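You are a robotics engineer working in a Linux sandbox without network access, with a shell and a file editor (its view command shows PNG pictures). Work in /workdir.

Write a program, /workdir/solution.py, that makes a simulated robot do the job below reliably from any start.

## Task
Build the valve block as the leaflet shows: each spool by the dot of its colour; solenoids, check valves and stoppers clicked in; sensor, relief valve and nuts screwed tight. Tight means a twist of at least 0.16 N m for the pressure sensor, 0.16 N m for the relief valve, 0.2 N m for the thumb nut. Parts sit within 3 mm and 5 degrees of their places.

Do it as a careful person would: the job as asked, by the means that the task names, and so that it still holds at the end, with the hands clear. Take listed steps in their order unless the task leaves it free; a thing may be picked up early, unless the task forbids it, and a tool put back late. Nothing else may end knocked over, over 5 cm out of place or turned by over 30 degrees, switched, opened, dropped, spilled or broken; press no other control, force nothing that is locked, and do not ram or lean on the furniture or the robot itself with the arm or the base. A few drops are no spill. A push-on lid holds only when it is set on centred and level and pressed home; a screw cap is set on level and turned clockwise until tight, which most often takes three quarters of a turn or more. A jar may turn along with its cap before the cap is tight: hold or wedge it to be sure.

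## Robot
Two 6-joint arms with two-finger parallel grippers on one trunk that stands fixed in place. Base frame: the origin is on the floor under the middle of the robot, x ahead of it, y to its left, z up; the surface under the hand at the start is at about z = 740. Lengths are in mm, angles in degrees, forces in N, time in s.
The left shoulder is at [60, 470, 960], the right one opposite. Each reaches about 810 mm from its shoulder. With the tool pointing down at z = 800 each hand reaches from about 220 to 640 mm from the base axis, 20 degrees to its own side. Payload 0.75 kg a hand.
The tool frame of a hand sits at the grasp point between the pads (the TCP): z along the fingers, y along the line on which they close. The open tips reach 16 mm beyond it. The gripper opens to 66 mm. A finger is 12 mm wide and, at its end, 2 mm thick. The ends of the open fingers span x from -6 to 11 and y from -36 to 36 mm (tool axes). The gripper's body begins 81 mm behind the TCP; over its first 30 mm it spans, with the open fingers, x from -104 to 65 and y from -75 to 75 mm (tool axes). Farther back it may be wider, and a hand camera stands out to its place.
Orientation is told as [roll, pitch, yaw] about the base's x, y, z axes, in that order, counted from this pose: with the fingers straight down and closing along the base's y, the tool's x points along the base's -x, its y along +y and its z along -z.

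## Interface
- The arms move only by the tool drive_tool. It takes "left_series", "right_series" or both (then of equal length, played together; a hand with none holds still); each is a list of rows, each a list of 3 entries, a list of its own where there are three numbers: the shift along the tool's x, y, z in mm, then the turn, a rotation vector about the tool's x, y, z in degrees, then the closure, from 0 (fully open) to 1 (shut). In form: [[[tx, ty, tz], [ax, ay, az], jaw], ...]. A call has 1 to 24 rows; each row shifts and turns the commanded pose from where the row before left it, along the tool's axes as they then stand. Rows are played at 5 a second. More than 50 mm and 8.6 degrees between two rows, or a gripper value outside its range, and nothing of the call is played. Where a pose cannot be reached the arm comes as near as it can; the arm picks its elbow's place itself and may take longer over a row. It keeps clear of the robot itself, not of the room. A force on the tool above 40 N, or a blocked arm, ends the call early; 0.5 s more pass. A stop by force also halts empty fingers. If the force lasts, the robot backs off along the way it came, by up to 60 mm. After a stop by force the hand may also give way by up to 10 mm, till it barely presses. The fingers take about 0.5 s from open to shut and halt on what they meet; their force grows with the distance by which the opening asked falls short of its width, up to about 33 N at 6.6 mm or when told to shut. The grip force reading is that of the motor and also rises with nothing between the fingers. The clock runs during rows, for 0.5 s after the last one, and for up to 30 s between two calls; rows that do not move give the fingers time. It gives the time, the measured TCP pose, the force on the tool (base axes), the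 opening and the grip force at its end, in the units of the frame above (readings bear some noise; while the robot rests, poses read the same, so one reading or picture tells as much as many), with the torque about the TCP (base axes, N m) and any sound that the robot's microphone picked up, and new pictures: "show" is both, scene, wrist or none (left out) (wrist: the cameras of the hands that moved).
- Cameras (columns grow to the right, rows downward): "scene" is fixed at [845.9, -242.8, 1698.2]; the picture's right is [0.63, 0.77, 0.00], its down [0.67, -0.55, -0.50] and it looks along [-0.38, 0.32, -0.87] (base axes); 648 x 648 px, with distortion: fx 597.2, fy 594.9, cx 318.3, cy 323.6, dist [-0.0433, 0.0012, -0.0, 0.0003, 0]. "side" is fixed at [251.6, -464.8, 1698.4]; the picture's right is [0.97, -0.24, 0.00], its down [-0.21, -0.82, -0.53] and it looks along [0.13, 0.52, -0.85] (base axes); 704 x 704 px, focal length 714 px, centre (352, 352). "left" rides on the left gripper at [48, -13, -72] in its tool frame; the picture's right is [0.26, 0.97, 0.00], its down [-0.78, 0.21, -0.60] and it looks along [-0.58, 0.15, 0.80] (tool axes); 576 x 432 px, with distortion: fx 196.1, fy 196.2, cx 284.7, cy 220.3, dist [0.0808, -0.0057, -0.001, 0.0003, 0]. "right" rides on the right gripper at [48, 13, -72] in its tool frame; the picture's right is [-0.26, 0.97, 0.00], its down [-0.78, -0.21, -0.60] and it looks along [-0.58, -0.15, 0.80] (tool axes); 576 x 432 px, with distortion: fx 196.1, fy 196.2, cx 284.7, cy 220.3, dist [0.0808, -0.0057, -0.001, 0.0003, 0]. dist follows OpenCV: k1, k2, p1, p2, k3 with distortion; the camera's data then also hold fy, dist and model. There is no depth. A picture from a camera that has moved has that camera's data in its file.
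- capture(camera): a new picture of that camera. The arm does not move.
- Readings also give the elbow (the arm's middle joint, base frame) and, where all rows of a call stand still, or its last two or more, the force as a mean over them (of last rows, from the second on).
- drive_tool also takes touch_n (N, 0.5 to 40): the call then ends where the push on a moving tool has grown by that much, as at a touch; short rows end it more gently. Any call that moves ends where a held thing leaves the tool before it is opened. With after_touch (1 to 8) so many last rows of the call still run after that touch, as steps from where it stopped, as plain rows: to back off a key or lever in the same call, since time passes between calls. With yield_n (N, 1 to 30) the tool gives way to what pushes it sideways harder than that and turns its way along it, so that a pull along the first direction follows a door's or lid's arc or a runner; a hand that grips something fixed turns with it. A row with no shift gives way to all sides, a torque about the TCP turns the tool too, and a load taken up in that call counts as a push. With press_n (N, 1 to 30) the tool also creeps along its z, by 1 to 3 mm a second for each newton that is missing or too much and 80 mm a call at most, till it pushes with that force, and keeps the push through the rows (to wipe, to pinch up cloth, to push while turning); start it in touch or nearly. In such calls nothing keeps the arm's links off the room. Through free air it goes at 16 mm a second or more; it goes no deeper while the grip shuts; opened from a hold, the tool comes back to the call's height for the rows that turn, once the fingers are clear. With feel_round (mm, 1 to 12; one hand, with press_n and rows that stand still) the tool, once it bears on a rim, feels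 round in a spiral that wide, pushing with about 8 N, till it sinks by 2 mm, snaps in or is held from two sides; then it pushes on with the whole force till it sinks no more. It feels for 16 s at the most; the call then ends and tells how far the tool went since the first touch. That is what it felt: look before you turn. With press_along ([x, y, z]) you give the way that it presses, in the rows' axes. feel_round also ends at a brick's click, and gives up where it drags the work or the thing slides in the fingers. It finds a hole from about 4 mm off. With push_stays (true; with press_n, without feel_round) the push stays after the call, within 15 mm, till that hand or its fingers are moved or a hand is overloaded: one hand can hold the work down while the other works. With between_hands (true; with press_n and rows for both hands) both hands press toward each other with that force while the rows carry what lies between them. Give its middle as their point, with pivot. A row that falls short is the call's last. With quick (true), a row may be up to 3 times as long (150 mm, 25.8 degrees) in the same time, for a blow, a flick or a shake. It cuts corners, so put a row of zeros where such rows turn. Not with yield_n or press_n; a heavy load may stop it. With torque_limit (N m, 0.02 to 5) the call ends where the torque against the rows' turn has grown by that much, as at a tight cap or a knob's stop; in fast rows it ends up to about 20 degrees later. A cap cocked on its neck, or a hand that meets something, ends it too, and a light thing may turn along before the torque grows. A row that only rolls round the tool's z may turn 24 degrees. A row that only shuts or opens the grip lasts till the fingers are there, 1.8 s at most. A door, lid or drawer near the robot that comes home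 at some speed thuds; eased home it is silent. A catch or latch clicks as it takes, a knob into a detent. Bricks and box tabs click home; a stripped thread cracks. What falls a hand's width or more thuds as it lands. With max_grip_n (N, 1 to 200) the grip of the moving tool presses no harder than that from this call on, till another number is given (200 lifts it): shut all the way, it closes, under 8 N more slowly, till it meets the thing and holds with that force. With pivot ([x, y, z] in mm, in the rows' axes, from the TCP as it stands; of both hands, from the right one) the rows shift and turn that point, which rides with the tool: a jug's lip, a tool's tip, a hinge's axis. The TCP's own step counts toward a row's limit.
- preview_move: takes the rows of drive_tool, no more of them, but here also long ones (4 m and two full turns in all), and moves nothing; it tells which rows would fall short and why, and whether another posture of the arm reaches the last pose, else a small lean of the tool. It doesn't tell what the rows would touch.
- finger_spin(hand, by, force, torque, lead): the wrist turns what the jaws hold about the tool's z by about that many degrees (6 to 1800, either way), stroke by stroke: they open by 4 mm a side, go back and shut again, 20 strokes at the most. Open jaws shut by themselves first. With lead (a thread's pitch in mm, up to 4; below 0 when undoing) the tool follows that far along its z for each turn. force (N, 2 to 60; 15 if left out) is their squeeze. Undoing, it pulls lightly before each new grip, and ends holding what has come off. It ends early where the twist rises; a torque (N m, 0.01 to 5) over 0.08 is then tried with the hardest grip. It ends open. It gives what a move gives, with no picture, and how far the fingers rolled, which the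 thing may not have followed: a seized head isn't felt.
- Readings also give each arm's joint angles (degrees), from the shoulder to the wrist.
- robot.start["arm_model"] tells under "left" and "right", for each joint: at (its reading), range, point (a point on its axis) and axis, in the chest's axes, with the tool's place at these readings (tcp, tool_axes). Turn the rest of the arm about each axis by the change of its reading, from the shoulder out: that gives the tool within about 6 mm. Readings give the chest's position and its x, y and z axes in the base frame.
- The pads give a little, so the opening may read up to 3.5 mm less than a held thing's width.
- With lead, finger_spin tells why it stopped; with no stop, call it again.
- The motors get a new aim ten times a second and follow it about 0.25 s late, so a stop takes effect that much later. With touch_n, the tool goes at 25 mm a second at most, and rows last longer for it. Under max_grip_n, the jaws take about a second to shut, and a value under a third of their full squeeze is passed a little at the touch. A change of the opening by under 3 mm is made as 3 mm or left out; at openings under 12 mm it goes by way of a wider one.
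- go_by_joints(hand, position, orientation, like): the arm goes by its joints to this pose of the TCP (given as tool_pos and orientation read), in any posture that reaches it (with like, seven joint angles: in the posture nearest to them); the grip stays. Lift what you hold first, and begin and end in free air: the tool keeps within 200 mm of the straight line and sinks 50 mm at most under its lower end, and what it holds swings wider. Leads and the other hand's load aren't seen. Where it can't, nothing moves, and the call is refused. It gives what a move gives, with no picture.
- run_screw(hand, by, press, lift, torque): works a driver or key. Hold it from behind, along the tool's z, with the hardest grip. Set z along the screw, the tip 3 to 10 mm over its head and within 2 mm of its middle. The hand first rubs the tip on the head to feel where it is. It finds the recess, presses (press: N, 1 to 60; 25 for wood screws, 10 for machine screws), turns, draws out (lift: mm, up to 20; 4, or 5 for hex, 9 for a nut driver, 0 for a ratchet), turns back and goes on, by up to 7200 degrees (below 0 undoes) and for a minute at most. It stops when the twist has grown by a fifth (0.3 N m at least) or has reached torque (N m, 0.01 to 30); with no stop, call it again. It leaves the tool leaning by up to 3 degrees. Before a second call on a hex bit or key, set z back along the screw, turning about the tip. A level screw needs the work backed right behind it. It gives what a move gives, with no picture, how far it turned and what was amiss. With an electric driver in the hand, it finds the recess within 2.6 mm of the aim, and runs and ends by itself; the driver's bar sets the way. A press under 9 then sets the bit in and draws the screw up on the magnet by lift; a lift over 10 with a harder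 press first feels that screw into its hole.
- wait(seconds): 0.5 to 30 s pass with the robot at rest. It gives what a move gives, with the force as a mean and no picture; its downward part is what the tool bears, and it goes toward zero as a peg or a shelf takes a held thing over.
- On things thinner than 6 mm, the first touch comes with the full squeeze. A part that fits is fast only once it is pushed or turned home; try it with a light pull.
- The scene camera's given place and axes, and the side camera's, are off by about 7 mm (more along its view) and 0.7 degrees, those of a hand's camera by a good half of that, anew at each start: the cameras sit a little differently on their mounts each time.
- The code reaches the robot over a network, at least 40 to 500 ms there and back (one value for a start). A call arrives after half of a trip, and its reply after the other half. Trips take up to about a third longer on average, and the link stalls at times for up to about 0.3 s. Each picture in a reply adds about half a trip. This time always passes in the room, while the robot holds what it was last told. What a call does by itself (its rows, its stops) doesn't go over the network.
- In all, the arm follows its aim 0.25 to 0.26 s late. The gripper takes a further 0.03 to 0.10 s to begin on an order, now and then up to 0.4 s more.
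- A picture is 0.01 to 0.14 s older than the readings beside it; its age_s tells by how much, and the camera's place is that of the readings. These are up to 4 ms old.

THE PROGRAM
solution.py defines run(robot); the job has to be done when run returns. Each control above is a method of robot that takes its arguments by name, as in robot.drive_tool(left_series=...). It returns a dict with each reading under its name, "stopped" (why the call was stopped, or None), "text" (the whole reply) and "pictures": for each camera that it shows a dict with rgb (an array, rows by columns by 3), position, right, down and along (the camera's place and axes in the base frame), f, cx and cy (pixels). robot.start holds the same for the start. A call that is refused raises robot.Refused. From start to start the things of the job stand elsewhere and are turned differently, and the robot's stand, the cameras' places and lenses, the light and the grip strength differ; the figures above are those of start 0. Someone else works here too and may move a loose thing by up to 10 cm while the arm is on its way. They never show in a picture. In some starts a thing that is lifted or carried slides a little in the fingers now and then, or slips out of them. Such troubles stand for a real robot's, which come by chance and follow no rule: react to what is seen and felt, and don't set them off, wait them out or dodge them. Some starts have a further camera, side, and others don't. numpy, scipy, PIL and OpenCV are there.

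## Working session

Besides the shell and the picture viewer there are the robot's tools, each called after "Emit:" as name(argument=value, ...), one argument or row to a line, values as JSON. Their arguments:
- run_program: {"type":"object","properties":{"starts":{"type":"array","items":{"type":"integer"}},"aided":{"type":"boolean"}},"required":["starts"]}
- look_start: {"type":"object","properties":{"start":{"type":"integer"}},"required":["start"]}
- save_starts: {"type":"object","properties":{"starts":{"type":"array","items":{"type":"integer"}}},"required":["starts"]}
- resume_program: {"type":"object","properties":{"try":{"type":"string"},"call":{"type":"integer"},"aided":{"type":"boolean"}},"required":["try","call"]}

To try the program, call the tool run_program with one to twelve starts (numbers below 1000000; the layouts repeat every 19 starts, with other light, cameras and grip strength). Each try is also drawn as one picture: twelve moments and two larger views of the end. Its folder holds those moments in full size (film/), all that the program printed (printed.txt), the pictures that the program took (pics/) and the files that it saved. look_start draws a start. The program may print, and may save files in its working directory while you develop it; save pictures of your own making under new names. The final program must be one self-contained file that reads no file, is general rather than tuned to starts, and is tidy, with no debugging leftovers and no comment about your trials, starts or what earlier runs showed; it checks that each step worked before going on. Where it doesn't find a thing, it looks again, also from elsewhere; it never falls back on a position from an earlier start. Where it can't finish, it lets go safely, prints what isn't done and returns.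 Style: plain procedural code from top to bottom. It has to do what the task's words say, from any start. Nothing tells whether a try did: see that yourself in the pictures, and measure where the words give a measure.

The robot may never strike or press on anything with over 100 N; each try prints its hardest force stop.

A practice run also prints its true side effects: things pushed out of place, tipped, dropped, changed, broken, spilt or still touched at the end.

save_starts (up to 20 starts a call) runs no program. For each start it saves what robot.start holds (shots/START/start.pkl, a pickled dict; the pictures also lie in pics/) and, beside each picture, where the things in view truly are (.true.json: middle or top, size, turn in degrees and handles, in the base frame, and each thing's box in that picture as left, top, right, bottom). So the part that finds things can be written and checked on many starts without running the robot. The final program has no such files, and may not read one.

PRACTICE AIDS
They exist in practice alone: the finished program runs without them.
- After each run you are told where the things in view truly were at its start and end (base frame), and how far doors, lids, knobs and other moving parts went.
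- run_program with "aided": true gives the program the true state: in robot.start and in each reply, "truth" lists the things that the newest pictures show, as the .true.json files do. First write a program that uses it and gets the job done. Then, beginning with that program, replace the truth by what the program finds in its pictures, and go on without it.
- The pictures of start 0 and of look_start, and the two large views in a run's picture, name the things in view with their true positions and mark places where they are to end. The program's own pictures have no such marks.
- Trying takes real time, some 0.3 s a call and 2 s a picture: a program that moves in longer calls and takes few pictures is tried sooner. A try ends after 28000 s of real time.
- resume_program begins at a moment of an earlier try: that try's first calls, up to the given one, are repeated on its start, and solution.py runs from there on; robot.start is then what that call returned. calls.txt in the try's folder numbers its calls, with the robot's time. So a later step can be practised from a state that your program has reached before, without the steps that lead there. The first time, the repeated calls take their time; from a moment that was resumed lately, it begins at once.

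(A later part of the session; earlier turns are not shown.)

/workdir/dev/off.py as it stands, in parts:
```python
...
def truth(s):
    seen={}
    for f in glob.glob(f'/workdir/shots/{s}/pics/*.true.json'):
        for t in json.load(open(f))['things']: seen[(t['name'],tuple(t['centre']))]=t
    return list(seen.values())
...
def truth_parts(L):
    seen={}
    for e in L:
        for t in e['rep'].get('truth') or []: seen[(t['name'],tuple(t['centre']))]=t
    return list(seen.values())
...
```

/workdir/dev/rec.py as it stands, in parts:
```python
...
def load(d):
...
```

```bash
cd /workdir && cat dev/x.py dev/devbase.py dev/e3.py dev/e4.py build.py mk.py
```

```text
# helpers for experiments on resumed tries
import os
def checkpoint(name):
    pickle.dump((STATE['robot'].n + STATE.get('n0', 0), ARM, {k: v for k, v in STATE.items() if k != 'robot' and not isinstance(k, tuple) and k != 'colour table'}), open('/workdir/ck/%s.pkl' % name, 'wb'))
    print('checkpoint', name, STATE['robot'].n + STATE.get('n0', 0))
def restore(name):
    n, A, S = pickle.load(open('/workdir/ck/%s.pkl' % name, 'rb')); ARM.update(A); STATE.update(S); STATE['n0'] = n
    for h in SIDE:
        if 'aim' not in ARM[h]: ARM[h]['lag'] = LAG.copy(); set_order(h, ARM[h]['order'])
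def held_at(kind, height, beta, depth):
    axis = np.array([np.sin(np.radians(beta)), 0, -np.cos(np.radians(beta))])
    return {'kind': kind, 'p': np.array([3.0, 0, depth]) - (height - half_length(kind)) * axis, 'axis': axis}
def tool_for(held, p, axis, roll):
    u, v = square_to(axis); r = np.radians(roll)[..., None]; y = u * np.cos(r) + v * np.sin(r)
    world = np.stack([axis + 0 * y, y, cross(axis + 0 * y, y)], -1); ty = np.array([0., 1, 0])
    axes = world @ np.array([held['axis'], ty, cross(held['axis'], ty)])
    return p - apply(axes, held['p']), axes
def options(hand, maps, held, p, axis, opening):
    roll = np.arange(0, 360, 10.); P, A = tool_for(held, p, axis, roll); q = posture(hand, P, A)
    sl = np.minimum(slack(hand, q), slack(hand, posture(hand, P + UP * 50, A))); ok = sl > 3
    if not ok.any(): return None
    cl = arm_clearance(hand, maps, q[ok], finger_points(opening))
    cost = -cl.clip(-1, 8) + 100 * (cl < 0) - np.minimum(sl[ok], 20) / 10 + np.abs(q[ok][:, 3]) / 40 + np.abs(q[ok][:, 5]) / 150 + (30 * np.abs(A[ok][:, 2, 1]) if abs(axis[2]) < .7 else 0)
    k = cost.argmin(); return cost[k], P[ok][k], A[ok][k], cl[k], q[ok][k]
def plan(part, seat, height, depth, opening, betas):
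    maps = obstacles(part); best = None
    for hand in SIDE:
        for beta in betas:
            held = held_at(part['kind'], height, beta, depth)
            a = options(hand, maps, held, part['p'], part['axis'], opening); b = a and options(hand, maps, held, seat, UP, opening)
            if b:
                c = a[0] + b[0] + abs(beta) / 10
                if best is None or c < best[0]: best = (c, hand, beta, a, b)
    return best + (maps,)
def err(hand, p, axes):
    P, A = pose_now(hand); return np.append(P - p, turn_vector(A @ axes.T))
def gl(hand, p, axes, step=6, **kw):
    r = glide(hand, p, axes, step, **kw); log('  glide', hand, err(hand, p, axes), 'F', ARM[hand]['force'], 'w', ARM[hand]['width'], r['stopped'], extras(r)); return r
def view_of(r, c): return make_view(r['pictures'][c], c)
def look(hand, part, maps):
    best = None
    yaw, pitch = [a.ravel() for a in np.meshgrid(np.arange(-180, 180, 15.), np.arange(-30, 31, 10.))]
    q, p = look_q(hand, part['p'], 165, yaw, pitch, 120); ok = slack(hand, q) > 5; q = q[ok]
    q = q[arm_clearance(hand, maps, q, finger_points(66)) >= 18]
    return q
def pick(part, seat, height, depth, opening, betas):
    c, hand, beta, a, b, maps = plan(part, seat, height, depth, opening, betas); log('plan', part['kind'], hand, beta, a[3], a[4].round(), b[3], b[4].round())
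    other = [h for h in SIDE if h != hand][0]
    if np.linalg.norm(pose_now(other)[0] - [300., SIDE[other] * 560, 1020]) > 60: travel(other, posture(other, np.array([300., SIDE[other] * 560, 1020]), tool_axes(0)), obstacles())
    ARM[hand]['jaw'] = 0.; full = obstacles(); Q = look(hand, part, full)
    cam = camera_pose(hand, Q, ARM[hand]['error'] * np.repeat([0, 1], 6))[0]; cam0 = a[1] + UP * 50 + a[2] @ MOUNT_PLACE[hand]
    q = Q[(np.abs(angle_between(cam - part['p'], cam0 - part['p']) - 40) + np.abs(Q - a[4]).max(1) / 4).argmin()]
    v1 = view_of(travel(hand, q, full, 2, 'wrist'), hand)
    v2 = view_of(travel(hand, posture(hand, a[1] + UP * 50, a[2]), full, 2, 'wrist'), hand)
    vs = [free_pixels(v, [o for o in STATE['loose'] + STATE['fitted'] if o is not part]) for v in (v1, v2)]
    new = refine(part, vs); new = refine(new, vs); log('refined', new['p'] - part['p'], angle_between(new['axis'], part['axis']), new['share'], new['axis'])
    STATE['robot'].note = {'part': {k: new[k] for k in ('kind', 'p', 'axis')}}
    if part['axis'][2] > .98: new['axis'] = UP
    part.update(p=new['p'], axis=new['axis']); held = held_at(part['kind'], height, beta, depth)
    P, A = tool_for(held, part['p'], part['axis'], np.arange(0, 360, 1.)); k = (A[:, :, 1] @ a[2][:, 1]).argmax(); P, A = P[k], A[k]
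    ARM[hand]['jaw'] = closure(opening)
    home_in(hand, P + UP * 16, A, np.array([0, 0, 10.]), 0.9); log('  homed', err(hand, P + UP * 16, A), ARM[hand]['lag'].ravel()); steer(hand, postures(hand, P + UP * np.array([11, 6, 3, 1, 0])[:, None], A))
    r = set_opening(hand, 0, 3, max_grip_n=200, show='wrist'); log('grip', ARM[hand]['width'], r[hand + '_grip_force'], err(hand, P, A))
    p, axes = pose_now(hand); hp, ha = axes.T @ (part['p'] - p), axes.T @ part['axis']; log('in hand', hp, ha, 'planned', held['p'], held['axis'])
    held = {'kind': part['kind'], 'p': hp * [1, 0, 1], 'axis': unit(ha * [1, 0, 1])}; ARM[hand]['held'] = held
    STATE['loose'] = [o for o in STATE['loose'] if o is not part]
    gl(hand, P + UP * 15, A); STATE['robot'].note = {'held': held}; gl(hand, P + UP * 50, A, 12, show='wrist')
    P, A = tool_for(held, seat, UP, np.arange(0, 360, 1.)); k = (A[:, :, 1] @ b[2][:, 1]).argmax()
    return hand, P[k], A[k], maps
def nearest(kind, xy): return min((p for p in STATE['loose'] if p['kind'] == kind), key=lambda p: np.linalg.norm(p['p'][:2] - xy))
def things(r, name): return [(t['centre'], t['tilt']) for t in r.get('truth') or [] if name in t['name']]

def extras(r): return {k: v for k, v in r.items() if not k.startswith(('left', 'right', 'chest')) and k not in ('text', 'pictures', 'truth', 'time', 'stopped')} or ''
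def press(hand, P, A, zs, step=3, **kw):
    for z in zs:
        r = glide(hand, P + UP * z, A, step, **kw)
        log('  press', z, err(hand, P, A), 'F', ARM[hand]['force'], 'w', ARM[hand]['width'], r['stopped'], extras(r))
        if r['stopped'] or extras(r): break
    return r
def fitted(kind, p): STATE['fitted'].append({'kind': kind, 'p': p, 'axis': UP})

def over(hand, P, A, maps, gap=3):
    travel(hand, posture(hand, P + UP * (gap + 28), A), maps); held = ARM[hand]['held']
    home_in(hand, P + UP * gap, A, held['p'] - held['axis'] * half_length(held['kind']), 0.6); log('  homed', err(hand, P + UP * gap, A), ARM[hand]['lag'].ravel())
    STATE['robot'].note = {'held': held}; r = play(hand, [], 1, 'wrist'); p, a = pose_now(hand); mine = p + a @ held['p']; B = STATE['fixture']['block']
    mine = about(2, -B[3]) @ (mine - B[:3]) + [445, 100, 797]
    log('  truth', [(np.array(t['centre']) - mine, t['tilt']) for t in r.get('truth') or [] if np.linalg.norm(t['centre'] - mine) < 10])
def let_go(hand, opening):
    relax(hand); p, a = pose_now(hand)
    r = set_opening(hand, opening, 3, show='wrist'); ARM[hand]['held'] = None
    return gl(hand, p + UP * 45, a, 10, show='both')
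def screw(hand, kind, site, height, opening, strokes, span=150, down=4, step=30, limit=0.5):
    part = STATE['fitted'][-1]; total = 0
    for k in range(strokes):
        held = held_at(kind, height, 0, 8); held['p'][0] = 0
        P, A = tool_for(held, part['p'], UP, np.arange(0, 360, 5.)); q = posture(hand, P, A); i = np.nanargmin(np.abs(q[:, 5] - SIDE[hand] * span / 2)); P, A = P[i], A[i]
        ARM[hand]['jaw'] = closure(opening)
        if k == 0: travel(hand, posture(hand, P + UP * 45, A), obstacles()); home_in(hand, P + UP * 18, A, np.array([0, 0, 10.]), 0.8); gl(hand, P, A, 4)
        else: steer(hand, [posture(hand, P, A)])
        set_opening(hand, 0, 2); z0 = pose_now(hand)[0][2]; log('stroke', k, ARM[hand]['width'], err(hand, P, A), joints_now(hand))
        for a in range(step, span + 1, step):
            z = pose_now(hand)[0][2]; r = steer(hand, [posture(hand, np.append(P[:2], z - down), about(2, -a) @ A)])
            e = err(hand, P, about(2, -a) @ A); log('   ', total + a, e, 'Fz', ARM[hand]['force'][2], 'Tz %.2f' % ARM[hand]['torque'][2], 'w', ARM[hand]['width'], r['stopped'], extras(r))
            if abs(ARM[hand]['torque'][2]) > limit or extras(r): break
        total += a; part['p'] = part['p'] + UP * (pose_now(hand)[0][2] - z0); tight = abs(ARM[hand]['torque'][2]) > limit
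        relax(hand); r = set_opening(hand, opening, 2, show='wrist'); log('  part', part['p'] - STATE['fixture']['block'][:3], things(r, kind.split()[0]))
        if tight: break
    p, a = pose_now(hand); gl(hand, p + UP * 45, a, 10, show='both')

def shove(hand, P, A, seat, most=34):
    force = 0; z = err(hand, P, A)[2]
    for k in range(25):
        f0 = force; tz = max(z - 3, seat - 1)
        r = steer(hand, postures(hand, P + UP * np.linspace(z, tz, 3)[1:, None], A), push=force)
        z1 = err(hand, P, A)[2]; log('  shove', force, err(hand, P, A), 'F', ARM[hand]['force'], 'T', ARM[hand]['torque'], 'w', ARM[hand]['width'], r['stopped'], extras(r))
        if r['stopped'] or extras(r) or force > most: break
        if z1 > z - 1: force += 4
        z = z1
import sys, time, pickle, traceback
sys.path.insert(0, '/workdir/dev')
from rec import Rec
np.set_printoptions(precision=2, suppress=True, linewidth=170)
LOG = open('log.txt', 'w', buffering=1)
def log(*a): print('[%d|%.0f]' % (STATE['robot'].n, STATE.get('time', 0)), *a, file=LOG)
def swing0(hand, q, rest=2, show='none', **kw):
    return play(hand, [q - ARM[hand]['error'][:6]], rest, show, **kw)
def look_q(hand, target, dist, yaw, pitch, row=110):
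    axes = tool_axes(yaw, pitch); d = unit([0, (row - 220) / 200, 1]) @ MOUNT_AXES[hand].T
    p = target - apply(axes, d * dist + MOUNT_PLACE[hand] + ARM[hand]['error'][6:9])
    return posture(hand, p, axes), p
def snap(hand, q):
    r = swing0(hand, q, 2, 'wrist'); return make_view(r['pictures'][hand], hand)
def park0(hand): swing0(hand, posture(hand, np.array([300., SIDE[hand] * 560, 1020]), tool_axes(0)), 0)
def dev_cal(hands=SIDE, count=7):
    for h in SIDE: park0(h)
    vs = [make_view(call('capture', camera=c)['pictures'][c], c) for c in STATE['camera error']]
    for n in FIXTURES: STATE['fixture'][n] = max((find_fixture(v, n) for v in vs), key=lambda a: a[0])[1]
    for v in vs:
        for n in FIXTURES: log(v['camera'], n, sight(v, n, 3))
    log(calibrate(), STATE['fixture'])
    for h in hands:
        yaw, pitch, di = [a.ravel() for a in np.meshgrid(np.arange(-180, 180, 15.), np.arange(-40, 41, 10.), [200, 260])]
        Q = []
        for n in ('block', 'short tray' if h == 'left' else 'long tray'):
            q, p = look_q(h, STATE['fixture'][n][:3], di[:, None], yaw, pitch)
            ok = (slack(h, q) > 6) & (p[:, 2] > 895) & (p[:, 0] < STATE['fixture']['block'][0] + 90) & (np.abs(q[:, 5]) < 130); q = q[ok]
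            w = np.array([1, 2, 1, 1, 1, .5]); ch = [q[np.abs(q[:, 3:] - [0, 80, 0]).sum(1).argmin()]]
            for k in range(count - 3 if n == 'block' else 1):
                ch.append(q[np.min([np.linalg.norm((q - c) * w, axis=1) for c in ch], 0).argmax()])
            Q += ch
        first = Q.pop(0); Q = [first] + sorted(Q, key=lambda q: q[5])
        for k, q in enumerate(Q):
            v = snap(h, q); t = time.time()
            ok = [sight(v, n, 10 if k < 1 else 5 if k < 4 else 3) for n in FIXTURES if in_picture(v, project(v, STATE['fixture'][n][:3]), 20)]
            m = calibrate(); log(h, q.round(), ok, m[-2:], ARM[h]['error'], time.time() - t)
        park0(h)
    log(STATE['fixture'], m)
def run(robot):
    begin(Rec(robot))
    try: experiment()
    except Exception: traceback.print_exc(); traceback.print_exc(file=LOG)
import sys, time, pickle, traceback
sys.path.insert(0, '/workdir/dev')
from rec import Rec
np.set_printoptions(precision=2, suppress=True, linewidth=170)
LOG = open('log.txt', 'w', buffering=1)
def log(*a): print('[%d|%.0f]' % (STATE['robot'].n, STATE.get('time', 0)), *a, file=LOG)
def swing0(hand, q, rest=2, show='none', **kw):
    return play(hand, [q - ARM[hand]['error'][:6]], rest, show, **kw)
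def look_q(hand, target, dist, yaw, pitch, row=110):
    axes = tool_axes(yaw, pitch); d = unit([0, (row - 220) / 200, 1]) @ MOUNT_AXES[hand].T
    p = target - apply(axes, d * dist + MOUNT_PLACE[hand] + ARM[hand]['error'][6:9])
    return posture(hand, p, axes), p
def snap(hand, q):
    r = swing0(hand, q, 2, 'wrist'); return make_view(r['pictures'][hand], hand)
def park0(hand): swing0(hand, posture(hand, np.array([300., SIDE[hand] * 560, 1020]), tool_axes(0)), 0)
def dev_cal(hands=SIDE, count=7):
    for h in SIDE: park0(h)
    vs = [make_view(call('capture', camera=c)['pictures'][c], c) for c in STATE['camera error']]
    for n in FIXTURES: STATE['fixture'][n] = max((find_fixture(v, n) for v in vs), key=lambda a: a[0])[1]
    for v in vs:
        for n in FIXTURES: log(v['camera'], n, sight(v, n, 3))
    log(calibrate(), STATE['fixture'])
    for h in hands:
        yaw, pitch, di = [a.ravel() for a in np.meshgrid(np.arange(-180, 180, 15.), np.arange(-40, 41, 10.), [200, 260])]
        Q = []
        for n in ('block', 'short tray' if h == 'left' else 'long tray'):
            q, p = look_q(h, STATE['fixture'][n][:3], di[:, None], yaw, pitch)
            ok = (slack(h, q) > 6) & (p[:, 2] > 895) & (p[:, 0] < STATE['fixture']['block'][0] + 90) & (np.abs(q[:, 5]) < 130); q = q[ok]
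            w = np.array([1, 2, 1, 1, 1, .5]); ch = [q[np.abs(q[:, 3:] - [0, 80, 0]).sum(1).argmin()]]
            for k in range(count - 3 if n == 'block' else 1):
                ch.append(q[np.min([np.linalg.norm((q - c) * w, axis=1) for c in ch], 0).argmax()])
            Q += ch
        first = Q.pop(0); Q = [first] + sorted(Q, key=lambda q: q[5])
        for k, q in enumerate(Q):
            v = snap(h, q); t = time.time()
            ok = [sight(v, n, 10 if k < 1 else 5 if k < 4 else 3) for n in FIXTURES if in_picture(v, project(v, STATE['fixture'][n][:3]), 20)]
            m = calibrate(); log(h, q.round(), ok, m[-2:], ARM[h]['error'], time.time() - t)
        park0(h)
    log(STATE['fixture'], m)
def run(robot):
    begin(Rec(robot))
    try: experiment()
    except Exception: traceback.print_exc(); traceback.print_exc(file=LOG)

def finger_mask(view):
    m = np.zeros(view['rgb'].shape[:2], np.uint8); p, axes = tool_pose(view['camera'], view['read'] + ARM[view['camera']]['error'][:6])
    for f in finger_points(view['width']):
        f = f[f[:, 2] > -65]
        cv2.fillConvexPoly(m, cv2.convexHull(project(view, p + f @ axes.T).astype(np.int32)), 1)
    return cv2.dilate(m, np.ones((9, 9)))
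def euler(axes): return Rotation.from_matrix(axes @ TOOL_DOWN).as_euler('xyz', degrees=True).tolist()
def experiment():
    R = STATE['robot']; lags = []
    global play
    play0 = play
    def play(hand, orders, rest=0, show='none', **kw):
        before = ARM[hand]['order'].copy(); r = play0(hand, orders, rest, show, **kw)
        lags.append((hand, before, ARM[hand]['order'].copy(), ARM[hand]['read'].copy(), rest, r['stopped'])); return r
    for h in SIDE:
        p, axes = tool_pose(h, ARM[h]['read'] + [0, -2, 0, 0, 0, 0]); ARM[h]['order'] = ARM[h]['read'] + [0, -2, 0, 0, 0, 0]
        call('go_by_joints', hand=h, position=p.tolist(), orientation=euler(axes))
    views = []
    global make_view
    mv0 = make_view
    def make_view(p, c):
        v = mv0(p, c); views.append(v); return v
    dev_cal()
    for v in views: place_view(v)
    B = STATE['fixture']['block']; maps = grown(height_map() + 0); 
    spots = np.stack(np.meshgrid(np.arange(max(B[0] - 250, 200), B[0] + 290, 40), np.arange(B[1] - 620, B[1] + 621, 40), [755.]), -1).reshape(-1, 3)
    spots = spots[(np.abs(spots[:, :2] - B[:2]) > [48, 110]).any(1)]
    def quality(p, axes, v, mask):
        d = spots - p[:, None]; uv = pixels(v, d @ axes); dist = np.linalg.norm(d, axis=2)
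        ok = in_picture(v, uv, 15) & (sample(mask, uv, 1) == 0) & (d[..., 2] < -0.5 * dist)
        at = spots - d * ((B[2] + 5 - spots[:, 2]) / -d[..., 2])[..., None]
        ok &= (np.abs(at[..., :2] - B[:2]) > [48, 110]).any(-1)
        return 0.6 * ok * np.clip((480 - dist) / 220, 0, 1)
    hv = {h: [v for v in views if v['camera'] == h] for h in SIDE}; mask = {h: cv2.dilate(finger_mask(hv[h][0]), np.ones((21, 21))) for h in SIDE}
    miss = np.ones(len(spots))
    for h in SIDE:
        for v in hv[h]: miss *= 1 - quality(v['p'][None], v['axes'][None], v, mask[h])[0]
    C = {}
    for h in SIDE:
        g = np.stack(np.meshgrid(np.arange(240, 700, 70.), np.arange(-100, 720, 90.) * SIDE[h], [915.], np.arange(-180, 180, 45.), [-25, 0, 20]), -1).reshape(-1, 5)
        q = posture(h, g[:, :3], tool_axes(g[:, 3], g[:, 4])); q = q[(slack(h, q) > 5) & (np.abs(q[:, 5]) < 110)]
        q = q[arm_clearance(h, maps, q, finger_points(66)) >= 18]
        p, axes = camera_pose(h, q - ARM[h]['error'][:6], ARM[h]['error']); C[h] = (q, quality(p, axes, hv[h][0], mask[h]))
    chosen = {h: [] for h in SIDE}
    for k in range(12):
        gain, h, i = max(((C[h][1] @ miss ** 2).max(), h, (C[h][1] @ miss ** 2).argmax()) for h in SIDE)
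        log('cover', gain, h, C[h][0][i], np.mean(miss > .3))
        if gain < 4: break
        chosen[h].append(C[h][0][i]); miss *= 1 - C[h][1][i]
    for h in SIDE:
        while chosen[h]:
            i = np.argmin([np.abs(q - joints_now(h)).max() for q in chosen[h]]); q = chosen[h].pop(i)
            path = joints_now(h) + np.linspace(0, 1, 30)[:, None] * (q - joints_now(h))
            if arm_clearance(h, maps, path, finger_points(66)).min() < 12 or tool_pose(h, path)[0][:, 2].min() < 880: park0(h)
            v = snap(h, q)
            ok = [sight(v, n, 1) for n in FIXTURES if in_picture(v, project(v, STATE['fixture'][n][:3]), 20)]; log(h, ok)
        park0(h)
    log(calibrate(), STATE['fixture'])
    pickle.dump((ARM, {k: v for k, v in STATE.items() if k != 'robot'}), open('cal.pkl', 'wb')); pickle.dump(lags, open('lags.pkl', 'wb'))
    print('cpu', time.process_time())
BET = [0, 8, -8, 15, -15, 22, -22, 30, -30]
def experiment():
    restore('s3')
    part = nearest('stopper', [344, -133]); mouth = on_fixture('block', [PORT_X, -18, 0])
    hand, P, A, maps = pick(part, mouth + UP * 10.75, 17, 11, 30, BET)
    over(hand, P, A, maps); shove(hand, P, A, -8); r = let_go(hand, 26); log(things(r, 'stopper')); fitted('stopper', mouth + UP * 3)
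    part = nearest('check valve', [363, -65]); mouth = on_fixture('block', [PORT_X, -54, 0])
    hand, P, A, maps = pick(part, mouth + UP * 15, 25, 11, 30, [38, -38, 45, -45, 52, -52])
    over(hand, P, A, maps); shove(hand, P, A, -18); r = let_go(hand, 26); log(things(r, 'check')); fitted('check valve', mouth - UP * 3)
    part = nearest('stopper', [542, 52]); mouth = on_fixture('block', [PORT_X, 18, 0])
    hand, P, A, maps = pick(part, mouth + UP * 10.75, 17, 11, 30, BET); P = P + [2, 1, 0]
    over(hand, P, A, maps)
    r = play(hand, [], 3, press_n=25, feel_round=4, press_along=(A.T @ -UP).tolist()); log(err(hand, P, A), ARM[hand]['force'], r['stopped'], extras(r))
    r = set_order(hand, ARM[hand]['read'] - ARM[hand]['lag'].mean(0)); log(err(hand, P, A), ARM[hand]['force'], r['stopped'], extras(r))
    r = let_go(hand, 26); log(things(r, 'stopper')); fitted('stopper', mouth + UP * 3)
    checkpoint('s4')
import glob,sys
body=''.join(open(f).read() for f in sorted(glob.glob('/workdir/src/*.py'))).rstrip()+'\n'
open('/workdir/dev/sol.py','w').write(body)
if len(sys.argv)>1:
    extra='' if sys.argv[1]=='final' else '\n\n'+open(sys.argv[1]).read()
    open('/workdir/solution.py','w').write(body+extra)
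import sys,subprocess
open('/workdir/dev/_tmp.py','w').write(''.join(open('/workdir/dev/'+f).read()+'\n' for f in ['devbase.py','x.py',sys.argv[1]]))
subprocess.run(['python3','build.py','dev/_tmp.py'])
```

View /workdir/start0/pics/000_side.png

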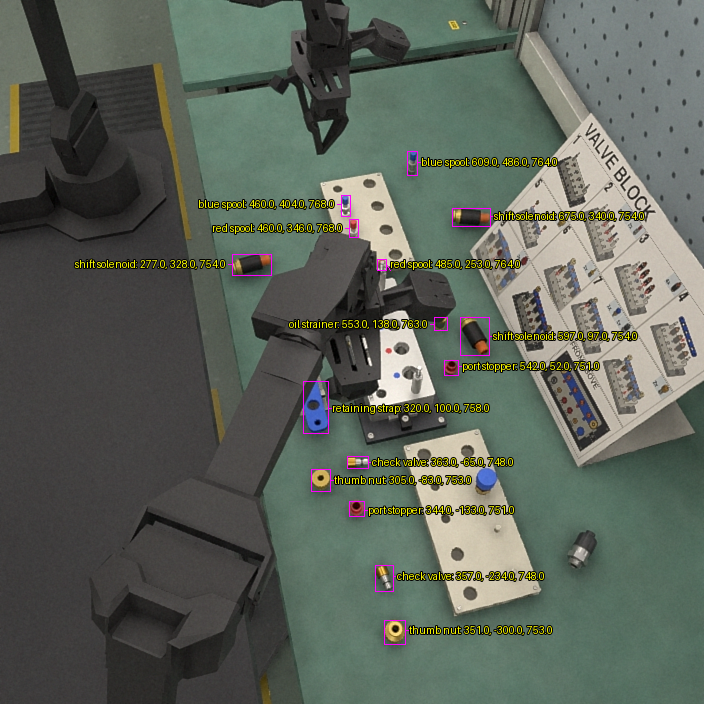

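```bash
cd /workdir && cat dev/rec.py dev/off.py t18.py t20.py mont.py ls_truth.py; ls runs runs/013_start0 runs/013_start0/pics | head -80; ls shots/0 shots/0/pics
```

```text
"""Development recorder: keeps each call and reply (pictures as png) in the try's folder."""
import pickle, os, time, cv2, numpy as np
class Rec:
    def __init__(s,robot):
        s.r=robot; s.Refused=robot.Refused; s.start=robot.start; s.n=0; s.note={}
        os.makedirs('my',exist_ok=True); s.f=open('log.pkl','wb'); s.put('start',{},robot.start,0)
    def put(s,name,kw,rep,dt):
        d=dict(rep); pics={}
        for c,p in (rep.get('pictures') or {}).items():
            fn=f'my/{s.n:04d}_{c}.png'; cv2.imwrite(fn,np.ascontiguousarray(p['rgb'][:,:,::-1]),[cv2.IMWRITE_PNG_COMPRESSION,1])
            pics[c]={k:v for k,v in p.items() if k!='rgb'}; pics[c]['file']=fn
        d['pictures']=pics
        pickle.dump(dict(n=s.n,name=name,kw=kw,rep=d,dt=dt,note=s.note),s.f); s.f.flush(); s.note={}
    def __getattr__(s,name):
        def call(**kw):
            t=time.time(); rep=getattr(s.r,name)(**kw); s.n+=1; s.put(name,kw,rep,time.time()-t); return rep
        return call
def load(d):
    out=[]
    with open(d+'/log.pkl','rb') as f:
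        while True:
            try: out.append(pickle.load(f))
            except EOFError: break
    for e in out:
        for p in e['rep']['pictures'].values(): p['file']=d+'/'+p['file']
    return out
def rgb(p): return cv2.imread(p['file'])[:,:,::-1].copy()
import os; os.environ['OPENBLAS_NUM_THREADS']='1'
import sys,pickle,time,json,glob; sys.path.insert(0,'/workdir/dev')
from sol import *; import sol
from rec import load, rgb
np.set_printoptions(precision=2,suppress=True,linewidth=170)
class Fake:
    def __init__(s,st): s.start=st
def shot(s):
    d=pickle.load(open(f'/workdir/shots/{s}/start.pkl','rb')); begin(Fake(d)); return d
def truth(s):
    seen={}
    for f in glob.glob(f'/workdir/shots/{s}/pics/*.true.json'):
        for t in json.load(open(f))['things']: seen[(t['name'],tuple(t['centre']))]=t
    return list(seen.values())
def pic(p): return dict(p,rgb=rgb(p))
def save(a,n='a'): cv2.imwrite(f'/workdir/v/{n}.png',np.ascontiguousarray(a[:,:,::-1]))
def tile(ims,cols):
    h=max(i.shape[0] for i in ims); w=max(i.shape[1] for i in ims); W=np.zeros((h*((len(ims)+cols-1)//cols),w*cols,3),np.uint8)
    for k,i in enumerate(ims): W[k//cols*h:k//cols*h+i.shape[0],k%cols*w:k%cols*w+i.shape[1]]=i
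    return W
def session(d, calls=None):
    """loads a try with its final calibration; gives the views"""
    L=load(d); A,S=pickle.load(open(d+'/cal.pkl','rb')); STATE.clear(); ARM.update(A); STATE.update(S)
    for k in [k for k in STATE if isinstance(k,tuple)]: del STATE[k]
    for a in ARM.values(): a['calibrated']=True
    V=[]
    for e in L:
        take_readings(e['rep'])
        if calls is not None and e['n'] not in calls: continue
        for c,p in e['rep']['pictures'].items():
            v=make_view(pic(p),c); v['n']=e['n']; v['note']=e['note']; v['truth']=e['rep'].get('truth'); V.append(v)
    return V,L
NAMES={'shift solenoid':'solenoid','oil strainer':'strainer','port stopper':'stopper','thumb nut':'nut','pressure sensor':'sensor','retaining strap':'strap'}
def truth_parts(L):
    seen={}
    for e in L:
        for t in e['rep'].get('truth') or []: seen[(t['name'],tuple(t['centre']))]=t
    return list(seen.values())
def to_mine(T):
    """truth entries in the calibrated frame"""
    B=STATE['fixture']['block']; B0=np.array([round((B[0]-45)/50)*50+45,round(B[1]/50)*50,797.])
    return [dict(t,kind=NAMES.get(t['name'],t['name']),p=on_fixture('block',np.array(t['centre'])-B0)) for t in T]
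def crop(v,tg,k=3,half=40,up=UP):
    d=unit(tg-v['p']); r=unit(np.cross(d,up+[1e-3,0,0])); u=np.cross(r,d)
    g=np.arange(-half,half,1/k); X=tg+g[None,:,None]*r-g[:,None,None]*u
    return cv2.remap(v['rgb'],project(v,X).astype(np.float32),None,cv2.INTER_CUBIC),X
def overlay(v,part,k=4,half=40,up=UP):
    im,X=crop(v,part['p'],k,half,up); t,c=cast(part,v['p'],unit(X-v['p'])); t=np.minimum(t,1e4)
    e=(c!=np.roll(c,1,0))|(c!=np.roll(c,1,1))|(np.abs(t-np.roll(t,1,0))>3)|(np.abs(t-np.roll(t,1,1))>3)
    o=im.copy(); o[e]=(255,255,255); return im,o
from dev.off import *
def ax(yaw,tilt): return about(2,yaw)@about(1,tilt)@UP
def prepare(s):
    V,L=session(f'runs/006_start{s}'); V=V[4:]; STATE['gain']={}; STATE['stirred']=[]
    if s==7: STATE['fixture']['short tray'][:3]=on_fixture('block',[45,275,-40])
    balance_colours(V); find_bench(V); return V,L
def detect(V):
    strap=find_parts(V,V,[],{'strap':1})
    strap=[refine(p,[free_pixels(v,[]) for v in p['views']]) for p in strap]
    if strap:
        STATE['rest']=np.append(strap[0]['p']-UP*4,STATE['fixture']['block'][3]); STATE['heights']=height_map()
        for v in V: v.pop('evidence',None)
    P=strap+find_parts(V,V,strap,{**COUNTS,'strap':0})
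    return [refine(p,[free_pixels(v,[o for o in P if o is not p]) for v in p['views']]) for p in P]
if __name__=='__main__':
  for s in map(int,sys.argv[1:]):
    t0=time.time(); V,L=prepare(s); t1=time.time(); P=detect(V); t2=time.time()
    B=STATE['fixture']['block']; print('START',s,'bench',STATE['bench'][0]-B[:2],STATE['bench'][1]-B[:2],'leaflet',STATE['leaflet']-[B[0],B[1],0],'t %.1f %.1f'%(t1-t0,t2-t1),len(P))
    T=to_mine(truth_parts(L)); out=[]
    for p in P:
        c=[t for t in T if t['kind']==p['kind'] and np.linalg.norm(t['p']-p['p'])<20]
        if c:
            t=c[0]; T=[x for x in T if x is not t]; a=angle_between(p['axis'],ax(t['yaw'],t['tilt'] if t['kind']!='strap' else 90)); a=min(a,180-a) if t['tilt']>40 and t['tilt']<140 or t['kind']=='strap' else a
            out.append('%s %.2f/%d %s %.0f'%(p['kind'][:6],p['share'],len(p['views']),(p['p']-t['p']).round().astype(int).tolist(),a))
        else: out.append('NEW %s %.2f/%d %s tilt %.0f'%(p['kind'],p['share'],len(p['views']),p['p'].round().tolist(),angle_between(p['axis'],UP)))
    print(' | '.join(out)); print('   missed',[(t['kind'],t['p'].round().tolist(),t['tilt']) for t in T])
    pickle.dump([{k:v for k,v in p.items() if k!='views'} for p in P],open(f'runs/006_start{s}/parts.pkl','wb'))
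    save(tile([overlay(p['views'][0],p,3,40)[1] for p in P],6),f'p{s}')
from dev.off import *
V,L=session('runs/005_start0')
groups={}
for v in V:
    if 'tg' in v['note']: groups.setdefault(tuple(v['note']['tg']),[]).append(v)
parts=pickle.load(open('parts0.pkl','rb'))
ims=[]
for part,vs in zip(parts,groups.values()):
    if part['kind'][:4] not in sys.argv[1]: continue
    print(part['kind'],part['p'],part['axis'],[ (int(np.linalg.norm(v['p']-part['p'])),int(angle_between(v['p']-part['p'],part['axis']))) for v in vs])
    half=36 if part['kind'] in('solenoid','sensor','relief valve') else 28 if part['kind'] in ('blue spool','strainer') else 20
    vs=sorted(vs,key=lambda v:abs(angle_between(v['p']-part['p'],part['axis'])-90))
    for v in (vs+vs)[:3]:
        a,b=overlay(v,part,8,half,part['axis']); ims+= [cv2.resize(i,(260,260),interpolation=cv2.INTER_AREA) for i in (a,b)]
save(tile(ims,6))
import sys
from PIL import Image, ImageDraw
# mont.py out cols scale files... (file may have @x0,y0,x1,y1)
out,cols,sc=sys.argv[1],int(sys.argv[2]),float(sys.argv[3])
ims=[]
for f in sys.argv[4:]:
    box=None
    if '@' in f: f,b=f.split('@'); box=tuple(map(int,b.split(',')))
    a=Image.open(f).convert('RGB')
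    if box: a=a.crop(box)
    a=a.resize((int(a.width*sc),int(a.height*sc)),Image.BICUBIC)
    ImageDraw.Draw(a).text((2,2),f.split('/')[-1],fill=(255,255,0))
    ims.append(a)
w=max(a.width for a in ims);h=max(a.height for a in ims)
W=Image.new('RGB',(w*min(cols,len(ims)),h*((len(ims)+cols-1)//cols)))
for i,a in enumerate(ims): W.paste(a,(i%cols*w,i//cols*h))
W.save(out)
import json,glob,sys,pickle
for s in range(19):
    d=pickle.load(open(f'shots/{s}/start.pkl','rb'))
    seen={}
    for f in glob.glob(f'shots/{s}/pics/*.true.json'):
        for t in json.load(open(f))['things']:
            seen[(t['name'],tuple(t['centre']))]=t
    print('START',s,list(d['pictures']), d['left_tool_pos'],d['right_tool_pos'],d['chest position'], d['pictures']['scene']['position'], len(seen))
    if s<int(sys.argv[1]):
      for k in sorted(seen):
        t=seen[k]; print('   ',t['name'],t['centre'],t['size'],t['yaw'],t['tilt'],{a:b for a,b in t.items() if a not in('name','centre','size','yaw','tilt','box')})
runs:
002_start0
003_start0
003_start15
003_start2
003_start8
004_start0
004_start10
005_start0
005_start10
006_start0
006_start1
006_start10
006_start11
006_start2
006_start3
006_start4
006_start5
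006_start6
006_start7
006_start8
006_start9
007_start0
008_start0
009_start0
010_start0
011_start0
012_start0
013_start0

runs/013_start0:
calls.txt
film
film.png
log.pkl
log.txt
my
pics
printed.txt
solution.py

runs/013_start0/pics:
200_left.json
200_left.png
200_scene.json
200_scene.png
202_right.json
202_right.png
203_right.json
203_right.png
214_right.json
214_right.png
216_right.json
216_right.png
231_right.json
231_right.png
241_right.json
241_right.png
242_right.json
242_right.png
242_scene.json
242_scene.png
243_right.json
243_right.png
244_right.json
244_right.png
250_right.json
250_right.png
252_right.json
252_right.png
266_right.json
266_right.png
282_right.json
282_right.png
283_right.json
283_right.png
283_scene.json
283_scene.png
285_left.json
285_left.png
shots/0:
pics
start.pkl

shots/0/pics:
000_left.json
000_left.png
000_left.true.json
000_right.json
000_right.png
000_right.true.json
000_scene.json
000_scene.png
000_scene.true.json
000_side.json
000_side.png
000_side.true.json
```

```bash
cd /workdir && cat > t23.py <<'E'
from dev.off import *
n,A,S=pickle.load(open('ck/s4.pkl','rb'))
print(n,S['fixture'],S.get('rest'),S['leaflet'])
for p in S['loose']: print(p['kind'],p['p'],p['axis'])
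for p in S['fitted']: print('F',p['kind'],p['p'])
import collections
for s in range(19):
    T=truth(s)
    if s<12: T=list({(t['name'],tuple(t['centre'])):t for t in T+truth_parts(load(f'runs/006_start{s}'))}.values())
    print(s,len(T),' '.join('%s(%d,%d,%d|%d)'%(NAMES.get(t['name'],t['name'])[:4],*t['centre'][:2],t['centre'][2]-740,t['tilt']) for t in sorted(T,key=lambda t:t['name'])))
E
python3 t23.py; tail -20 runs/013_start0/printed.txt
```

```text
265 {'block': array([448.74, 101.23, 796.73,   0.34]), 'long tray': array([ 495.2 , -177.8 ,  756.58,    0.28]), 'short tray': array([491.58, 376.63, 757.29,   0.33])} [323.67 100.17 755.01   0.34] [662.37  68.68   3.25]
strap [323.67 100.17 759.01] [-0.01  1.    0.  ]
solenoid [279.35 328.37 754.7 ] [0.99 0.05 0.1 ]
solenoid [602.3   99.65 755.65] [ 0.08 -0.99  0.06]
relief valve [ 527.03 -147.43  773.89] [-0.07 -0.04  1.  ]
nut [309.63 -82.52 754.53] [0. 0. 1.]
nut [ 356.  -299.5  753. ] [-0. -0. -1.]
check valve [ 361.52 -233.35  749.69] [-0.1   0.99  0.  ]
sensor [ 627.7  -259.54  752.94] [0.77 0.64 0.  ]
solenoid [677.38 343.26 755.62] [ 0.94 -0.33 -0.01]
F red spool [470.34 167.36 783.73]
F blue spool [470.6  123.36 783.73]
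F red spool [470.87  79.36 783.73]
F blue spool [471.13  35.36 783.73]
F solenoid [470.34 167.36 819.23]
F strainer [420.2  191.06 783.73]
F stopper [420.84  83.06 799.73]
F check valve [421.06  47.06 793.73]
F stopper [420.63 119.06 799.73]
0 16 blue(609,486,24|0) blue(460,404,28|0) chec(363,-65,8|90) chec(357,-234,8|90) stra(553,138,23|0) stop(542,52,11|0) stop(344,-133,11|0) red (460,346,28|0) red (485,253,24|0) stra(320,100,18|0) sole(675,340,14|90) sole(277,328,14|90) sole(353,258,14|90) sole(597,97,14|90) nut(305,-83,13|0) nut(351,-300,13|180)
1 16 blue(370,419,24|0) blue(353,379,24|0) chec(413,-194,8|90) chec(354,-219,8|90) stra(675,-265,23|0) stop(654,-91,11|0) stop(685,-328,11|0) red (350,332,24|0) red (368,186,24|0) stra(370,50,18|0) sole(476,512,14|90) sole(600,32,14|90) sole(628,163,14|90) sole(691,484,14|90) nut(412,-35,13|90) nut(556,-380,13|0)
2 16 blue(346,316,24|0) blue(277,120,24|0) chec(371,-250,8|90) chec(304,-244,8|90) stra(277,-314,23|0) stop(319,-362,11|0) stop(362,-425,11|0) red (377,124,24|0) red (362,9,24|0) stra(320,-100,18|0) sole(539,329,14|90) sole(329,134,14|90) sole(598,-138,14|90) sole(556,-43,14|90) nut(489,-444,29|0) nut(519,-496,29|0)
3 18 blue(485,544,24|0) blue(428,545,24|0) chec(462,-15,8|90) chec(375,-122,8|90) stra(612,284,23|0) stop(578,32,11|0) stop(634,26,11|0) sens(626,222,13|90) red (356,313,24|0) red (304,273,24|0) reli(570,-100,33|0) stra(370,150,18|0) sole(441,631,14|90) sole(633,129,14|90) sole(427,315,17|83) sole(450,456,14|90) nut(444,-57,13|0) nut(555,-210,29|0)
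4 16 blue(424,271,24|0) blue(203,75,24|0) chec(369,-412,8|90) chec(374,-476,8|90) stra(559,-85,23|0) stop(641,-456,11|0) stop(292,-391,11|0) red (272,103,24|0) red (346,5,24|0) stra(270,-150,18|0) sole(293,239,14|90) sole(523,78,14|90) sole(533,165,14|90) sole(519,-33,14|90) nut(504,-291,13|0) nut(428,-491,29|0)
5 17 blue(340,469,24|0) blue(381,409,24|0) chec(421,33,8|90) chec(519,-50,19|0) stra(624,175,23|0) stop(617,-66,11|0) stop(261,132,11|0) sens(570,12,16|75) red (270,344,24|0) red (365,360,24|0) stra(320,200,18|0) sole(621,457,14|90) sole(566,178,14|90) sole(565,286,14|90) sole(276,443,14|90) nut(469,-192,29|0) nut(478,-248,13|0)
6 16 blue(372,556,24|0) blue(361,409,24|0) chec(458,-130,19|0) chec(416,-214,8|90) stra(590,-241,23|0) stop(338,-223,11|0) stop(702,-274,11|0) red (353,356,24|0) red (388,295,24|0) stra(320,100,18|0) sole(367,231,14|90) sole(581,360,14|91) sole(584,302,14|90) sole(314,284,14|90) nut(396,-126,13|0) nut(555,-338,13|0)
7 16 blue(368,393,24|0) blue(437,148,24|0) chec(306,-176,8|90) chec(378,-304,8|90) stra(398,-191,23|0) stop(671,-258,11|0) stop(546,-200,15|14) red (394,100,24|0) red (336,183,24|0) stra(370,-50,18|0) sole(334,103,14|90) sole(611,-12,14|90) sole(619,-160,14|90) sole(625,370,14|90) nut(467,-337,13|0) nut(592,-438,29|0)
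8 16 blue(455,529,24|0) blue(320,383,24|0) chec(371,-37,8|90) chec(293,-189,8|90) stra(406,-305,23|0) stop(347,-260,11|0) stop(559,-215,11|0) red (291,252,24|0) red (390,274,24|0) stra(319,100,18|0) sole(564,85,14|90) sole(368,521,14|90) sole(343,214,14|90) sole(338,300,14|90) nut(477,-198,29|0) nut(546,-38,13|0)
9 16 blue(392,436,24|0) blue(453,342,24|0) chec(467,-194,8|90) chec(508,-228,19|0) stra(324,-359,23|0) stop(422,-202,11|0) stop(368,-92,11|0) red (381,208,24|0) red (510,238,28|0) stra(370,50,18|0) sole(328,440,14|90) sole(615,256,14|90) sole(450,210,17|81) sole(741,422,14|90) nut(533,-183,29|0) nut(372,-180,13|0)
10 16 blue(373,256,24|0) blue(521,231,24|0) chec(402,-356,8|90) chec(458,-478,19|0) stra(348,-210,19|60) stop(382,-532,11|0) stop(343,-408,11|0) red (341,62,24|0) red (267,-10,24|0) stra(320,-200,18|0) sole(708,148,14|90) sole(598,-131,14|90) sole(559,-239,14|90) sole(611,136,14|90) nut(574,-322,13|0) nut(313,-358,13|0)
11 16 blue(460,462,28|0) blue(414,472,24|0) chec(354,-107,8|90) chec(303,-159,8|90) stra(635,148,23|0) stop(624,-95,11|0) stop(400,-120,11|0) red (355,233,24|0) red (469,242,20|53) stra(320,100,18|0) sole(469,588,14|90) sole(294,282,14|90) sole(571,155,14|90) sole(292,364,14|90) nut(418,-345,13|0) nut(605,-260,13|0)
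12 16 blue(391,477,24|0) blue(364,396,24|0) chec(374,-57,8|90) chec(318,-125,8|90) stra(395,-103,23|0) stop(264,-59,11|0) stop(361,-278,11|0) red (289,297,24|0) red (459,253,24|0) stra(320,100,18|0) sole(381,326,14|90) sole(288,437,14|90) sole(621,363,14|90) sole(545,103,14|90) nut(416,-158,13|0) nut(559,-291,14|10)
13 16 blue(426,191,24|0) blue(274,91,24|0) chec(286,-348,8|90) chec(268,-507,8|90) stra(566,-171,23|0) stop(275,-443,11|0) stop(354,-452,11|0) red (275,31,24|0) red (271,-99,24|0) stra(320,-200,18|0) sole(373,259,14|90) sole(638,138,14|90) sole(280,-30,14|90) sole(337,48,14|90) nut(580,-388,13|0) nut(607,-321,13|0)
14 16 blue(471,515,24|0) blue(383,365,24|0) chec(416,-134,8|90) chec(458,-178,19|0) stra(578,-207,23|0) stop(360,-124,11|0) stop(520,-337,11|0) red (460,346,28|0) red (375,292,24|0) stra(320,100,18|0) sole(360,441,14|90) sole(312,356,14|90) sole(530,174,17|83) sole(303,271,14|90) nut(418,-303,13|0) nut(306,-172,13|0)
15 16 blue(389,370,24|0) blue(423,292,24|0) chec(608,-36,8|90) chec(458,-278,19|0) stra(366,-181,23|0) stop(260,-235,11|0) stop(455,-150,12|11) red (273,271,24|0) red (366,119,24|0) stra(320,0,18|0) sole(635,182,14|90) sole(537,423,14|90) sole(290,161,14|90) sole(621,371,14|90) nut(603,-97,13|0) nut(331,-223,13|0)
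16 16 blue(580,283,24|0) blue(367,205,24|0) chec(293,-253,8|90) chec(380,-294,8|90) stra(551,-167,23|0) stop(326,-393,11|0) stop(425,-548,11|0) red (460,146,28|0) red (456,53,24|0) stra(320,-100,18|0) sole(612,149,14|90) sole(348,145,14|90) sole(588,43,14|90) sole(572,-47,14|90) nut(487,-225,25|0) nut(568,-255,13|0)
17 16 blue(554,317,24|0) blue(269,163,24|0) chec(455,-250,8|80) chec(567,-371,8|90) stra(348,-399,23|0) stop(614,-352,11|0) stop(303,-277,11|0) red (351,111,24|0) red (392,97,24|0) stra(320,-100,18|0) sole(273,68,14|90) sole(668,111,14|90) sole(300,328,14|90) sole(624,195,14|90) nut(503,-346,29|0) nut(508,-535,13|0)
18 16 blue(353,355,24|0) blue(460,404,28|0) chec(350,-43,8|90) chec(458,-178,19|0) stra(472,-364,23|0) stop(263,-215,11|0) stop(431,-333,10|107) red (424,386,24|0) red (368,274,24|0) stra(320,100,18|0) sole(386,548,14|90) sole(625,357,14|90) sole(572,145,14|90) sole(583,-1,14|90) nut(372,-175,13|0) nut(604,-197,13|0)
checkpoint s4 265
```

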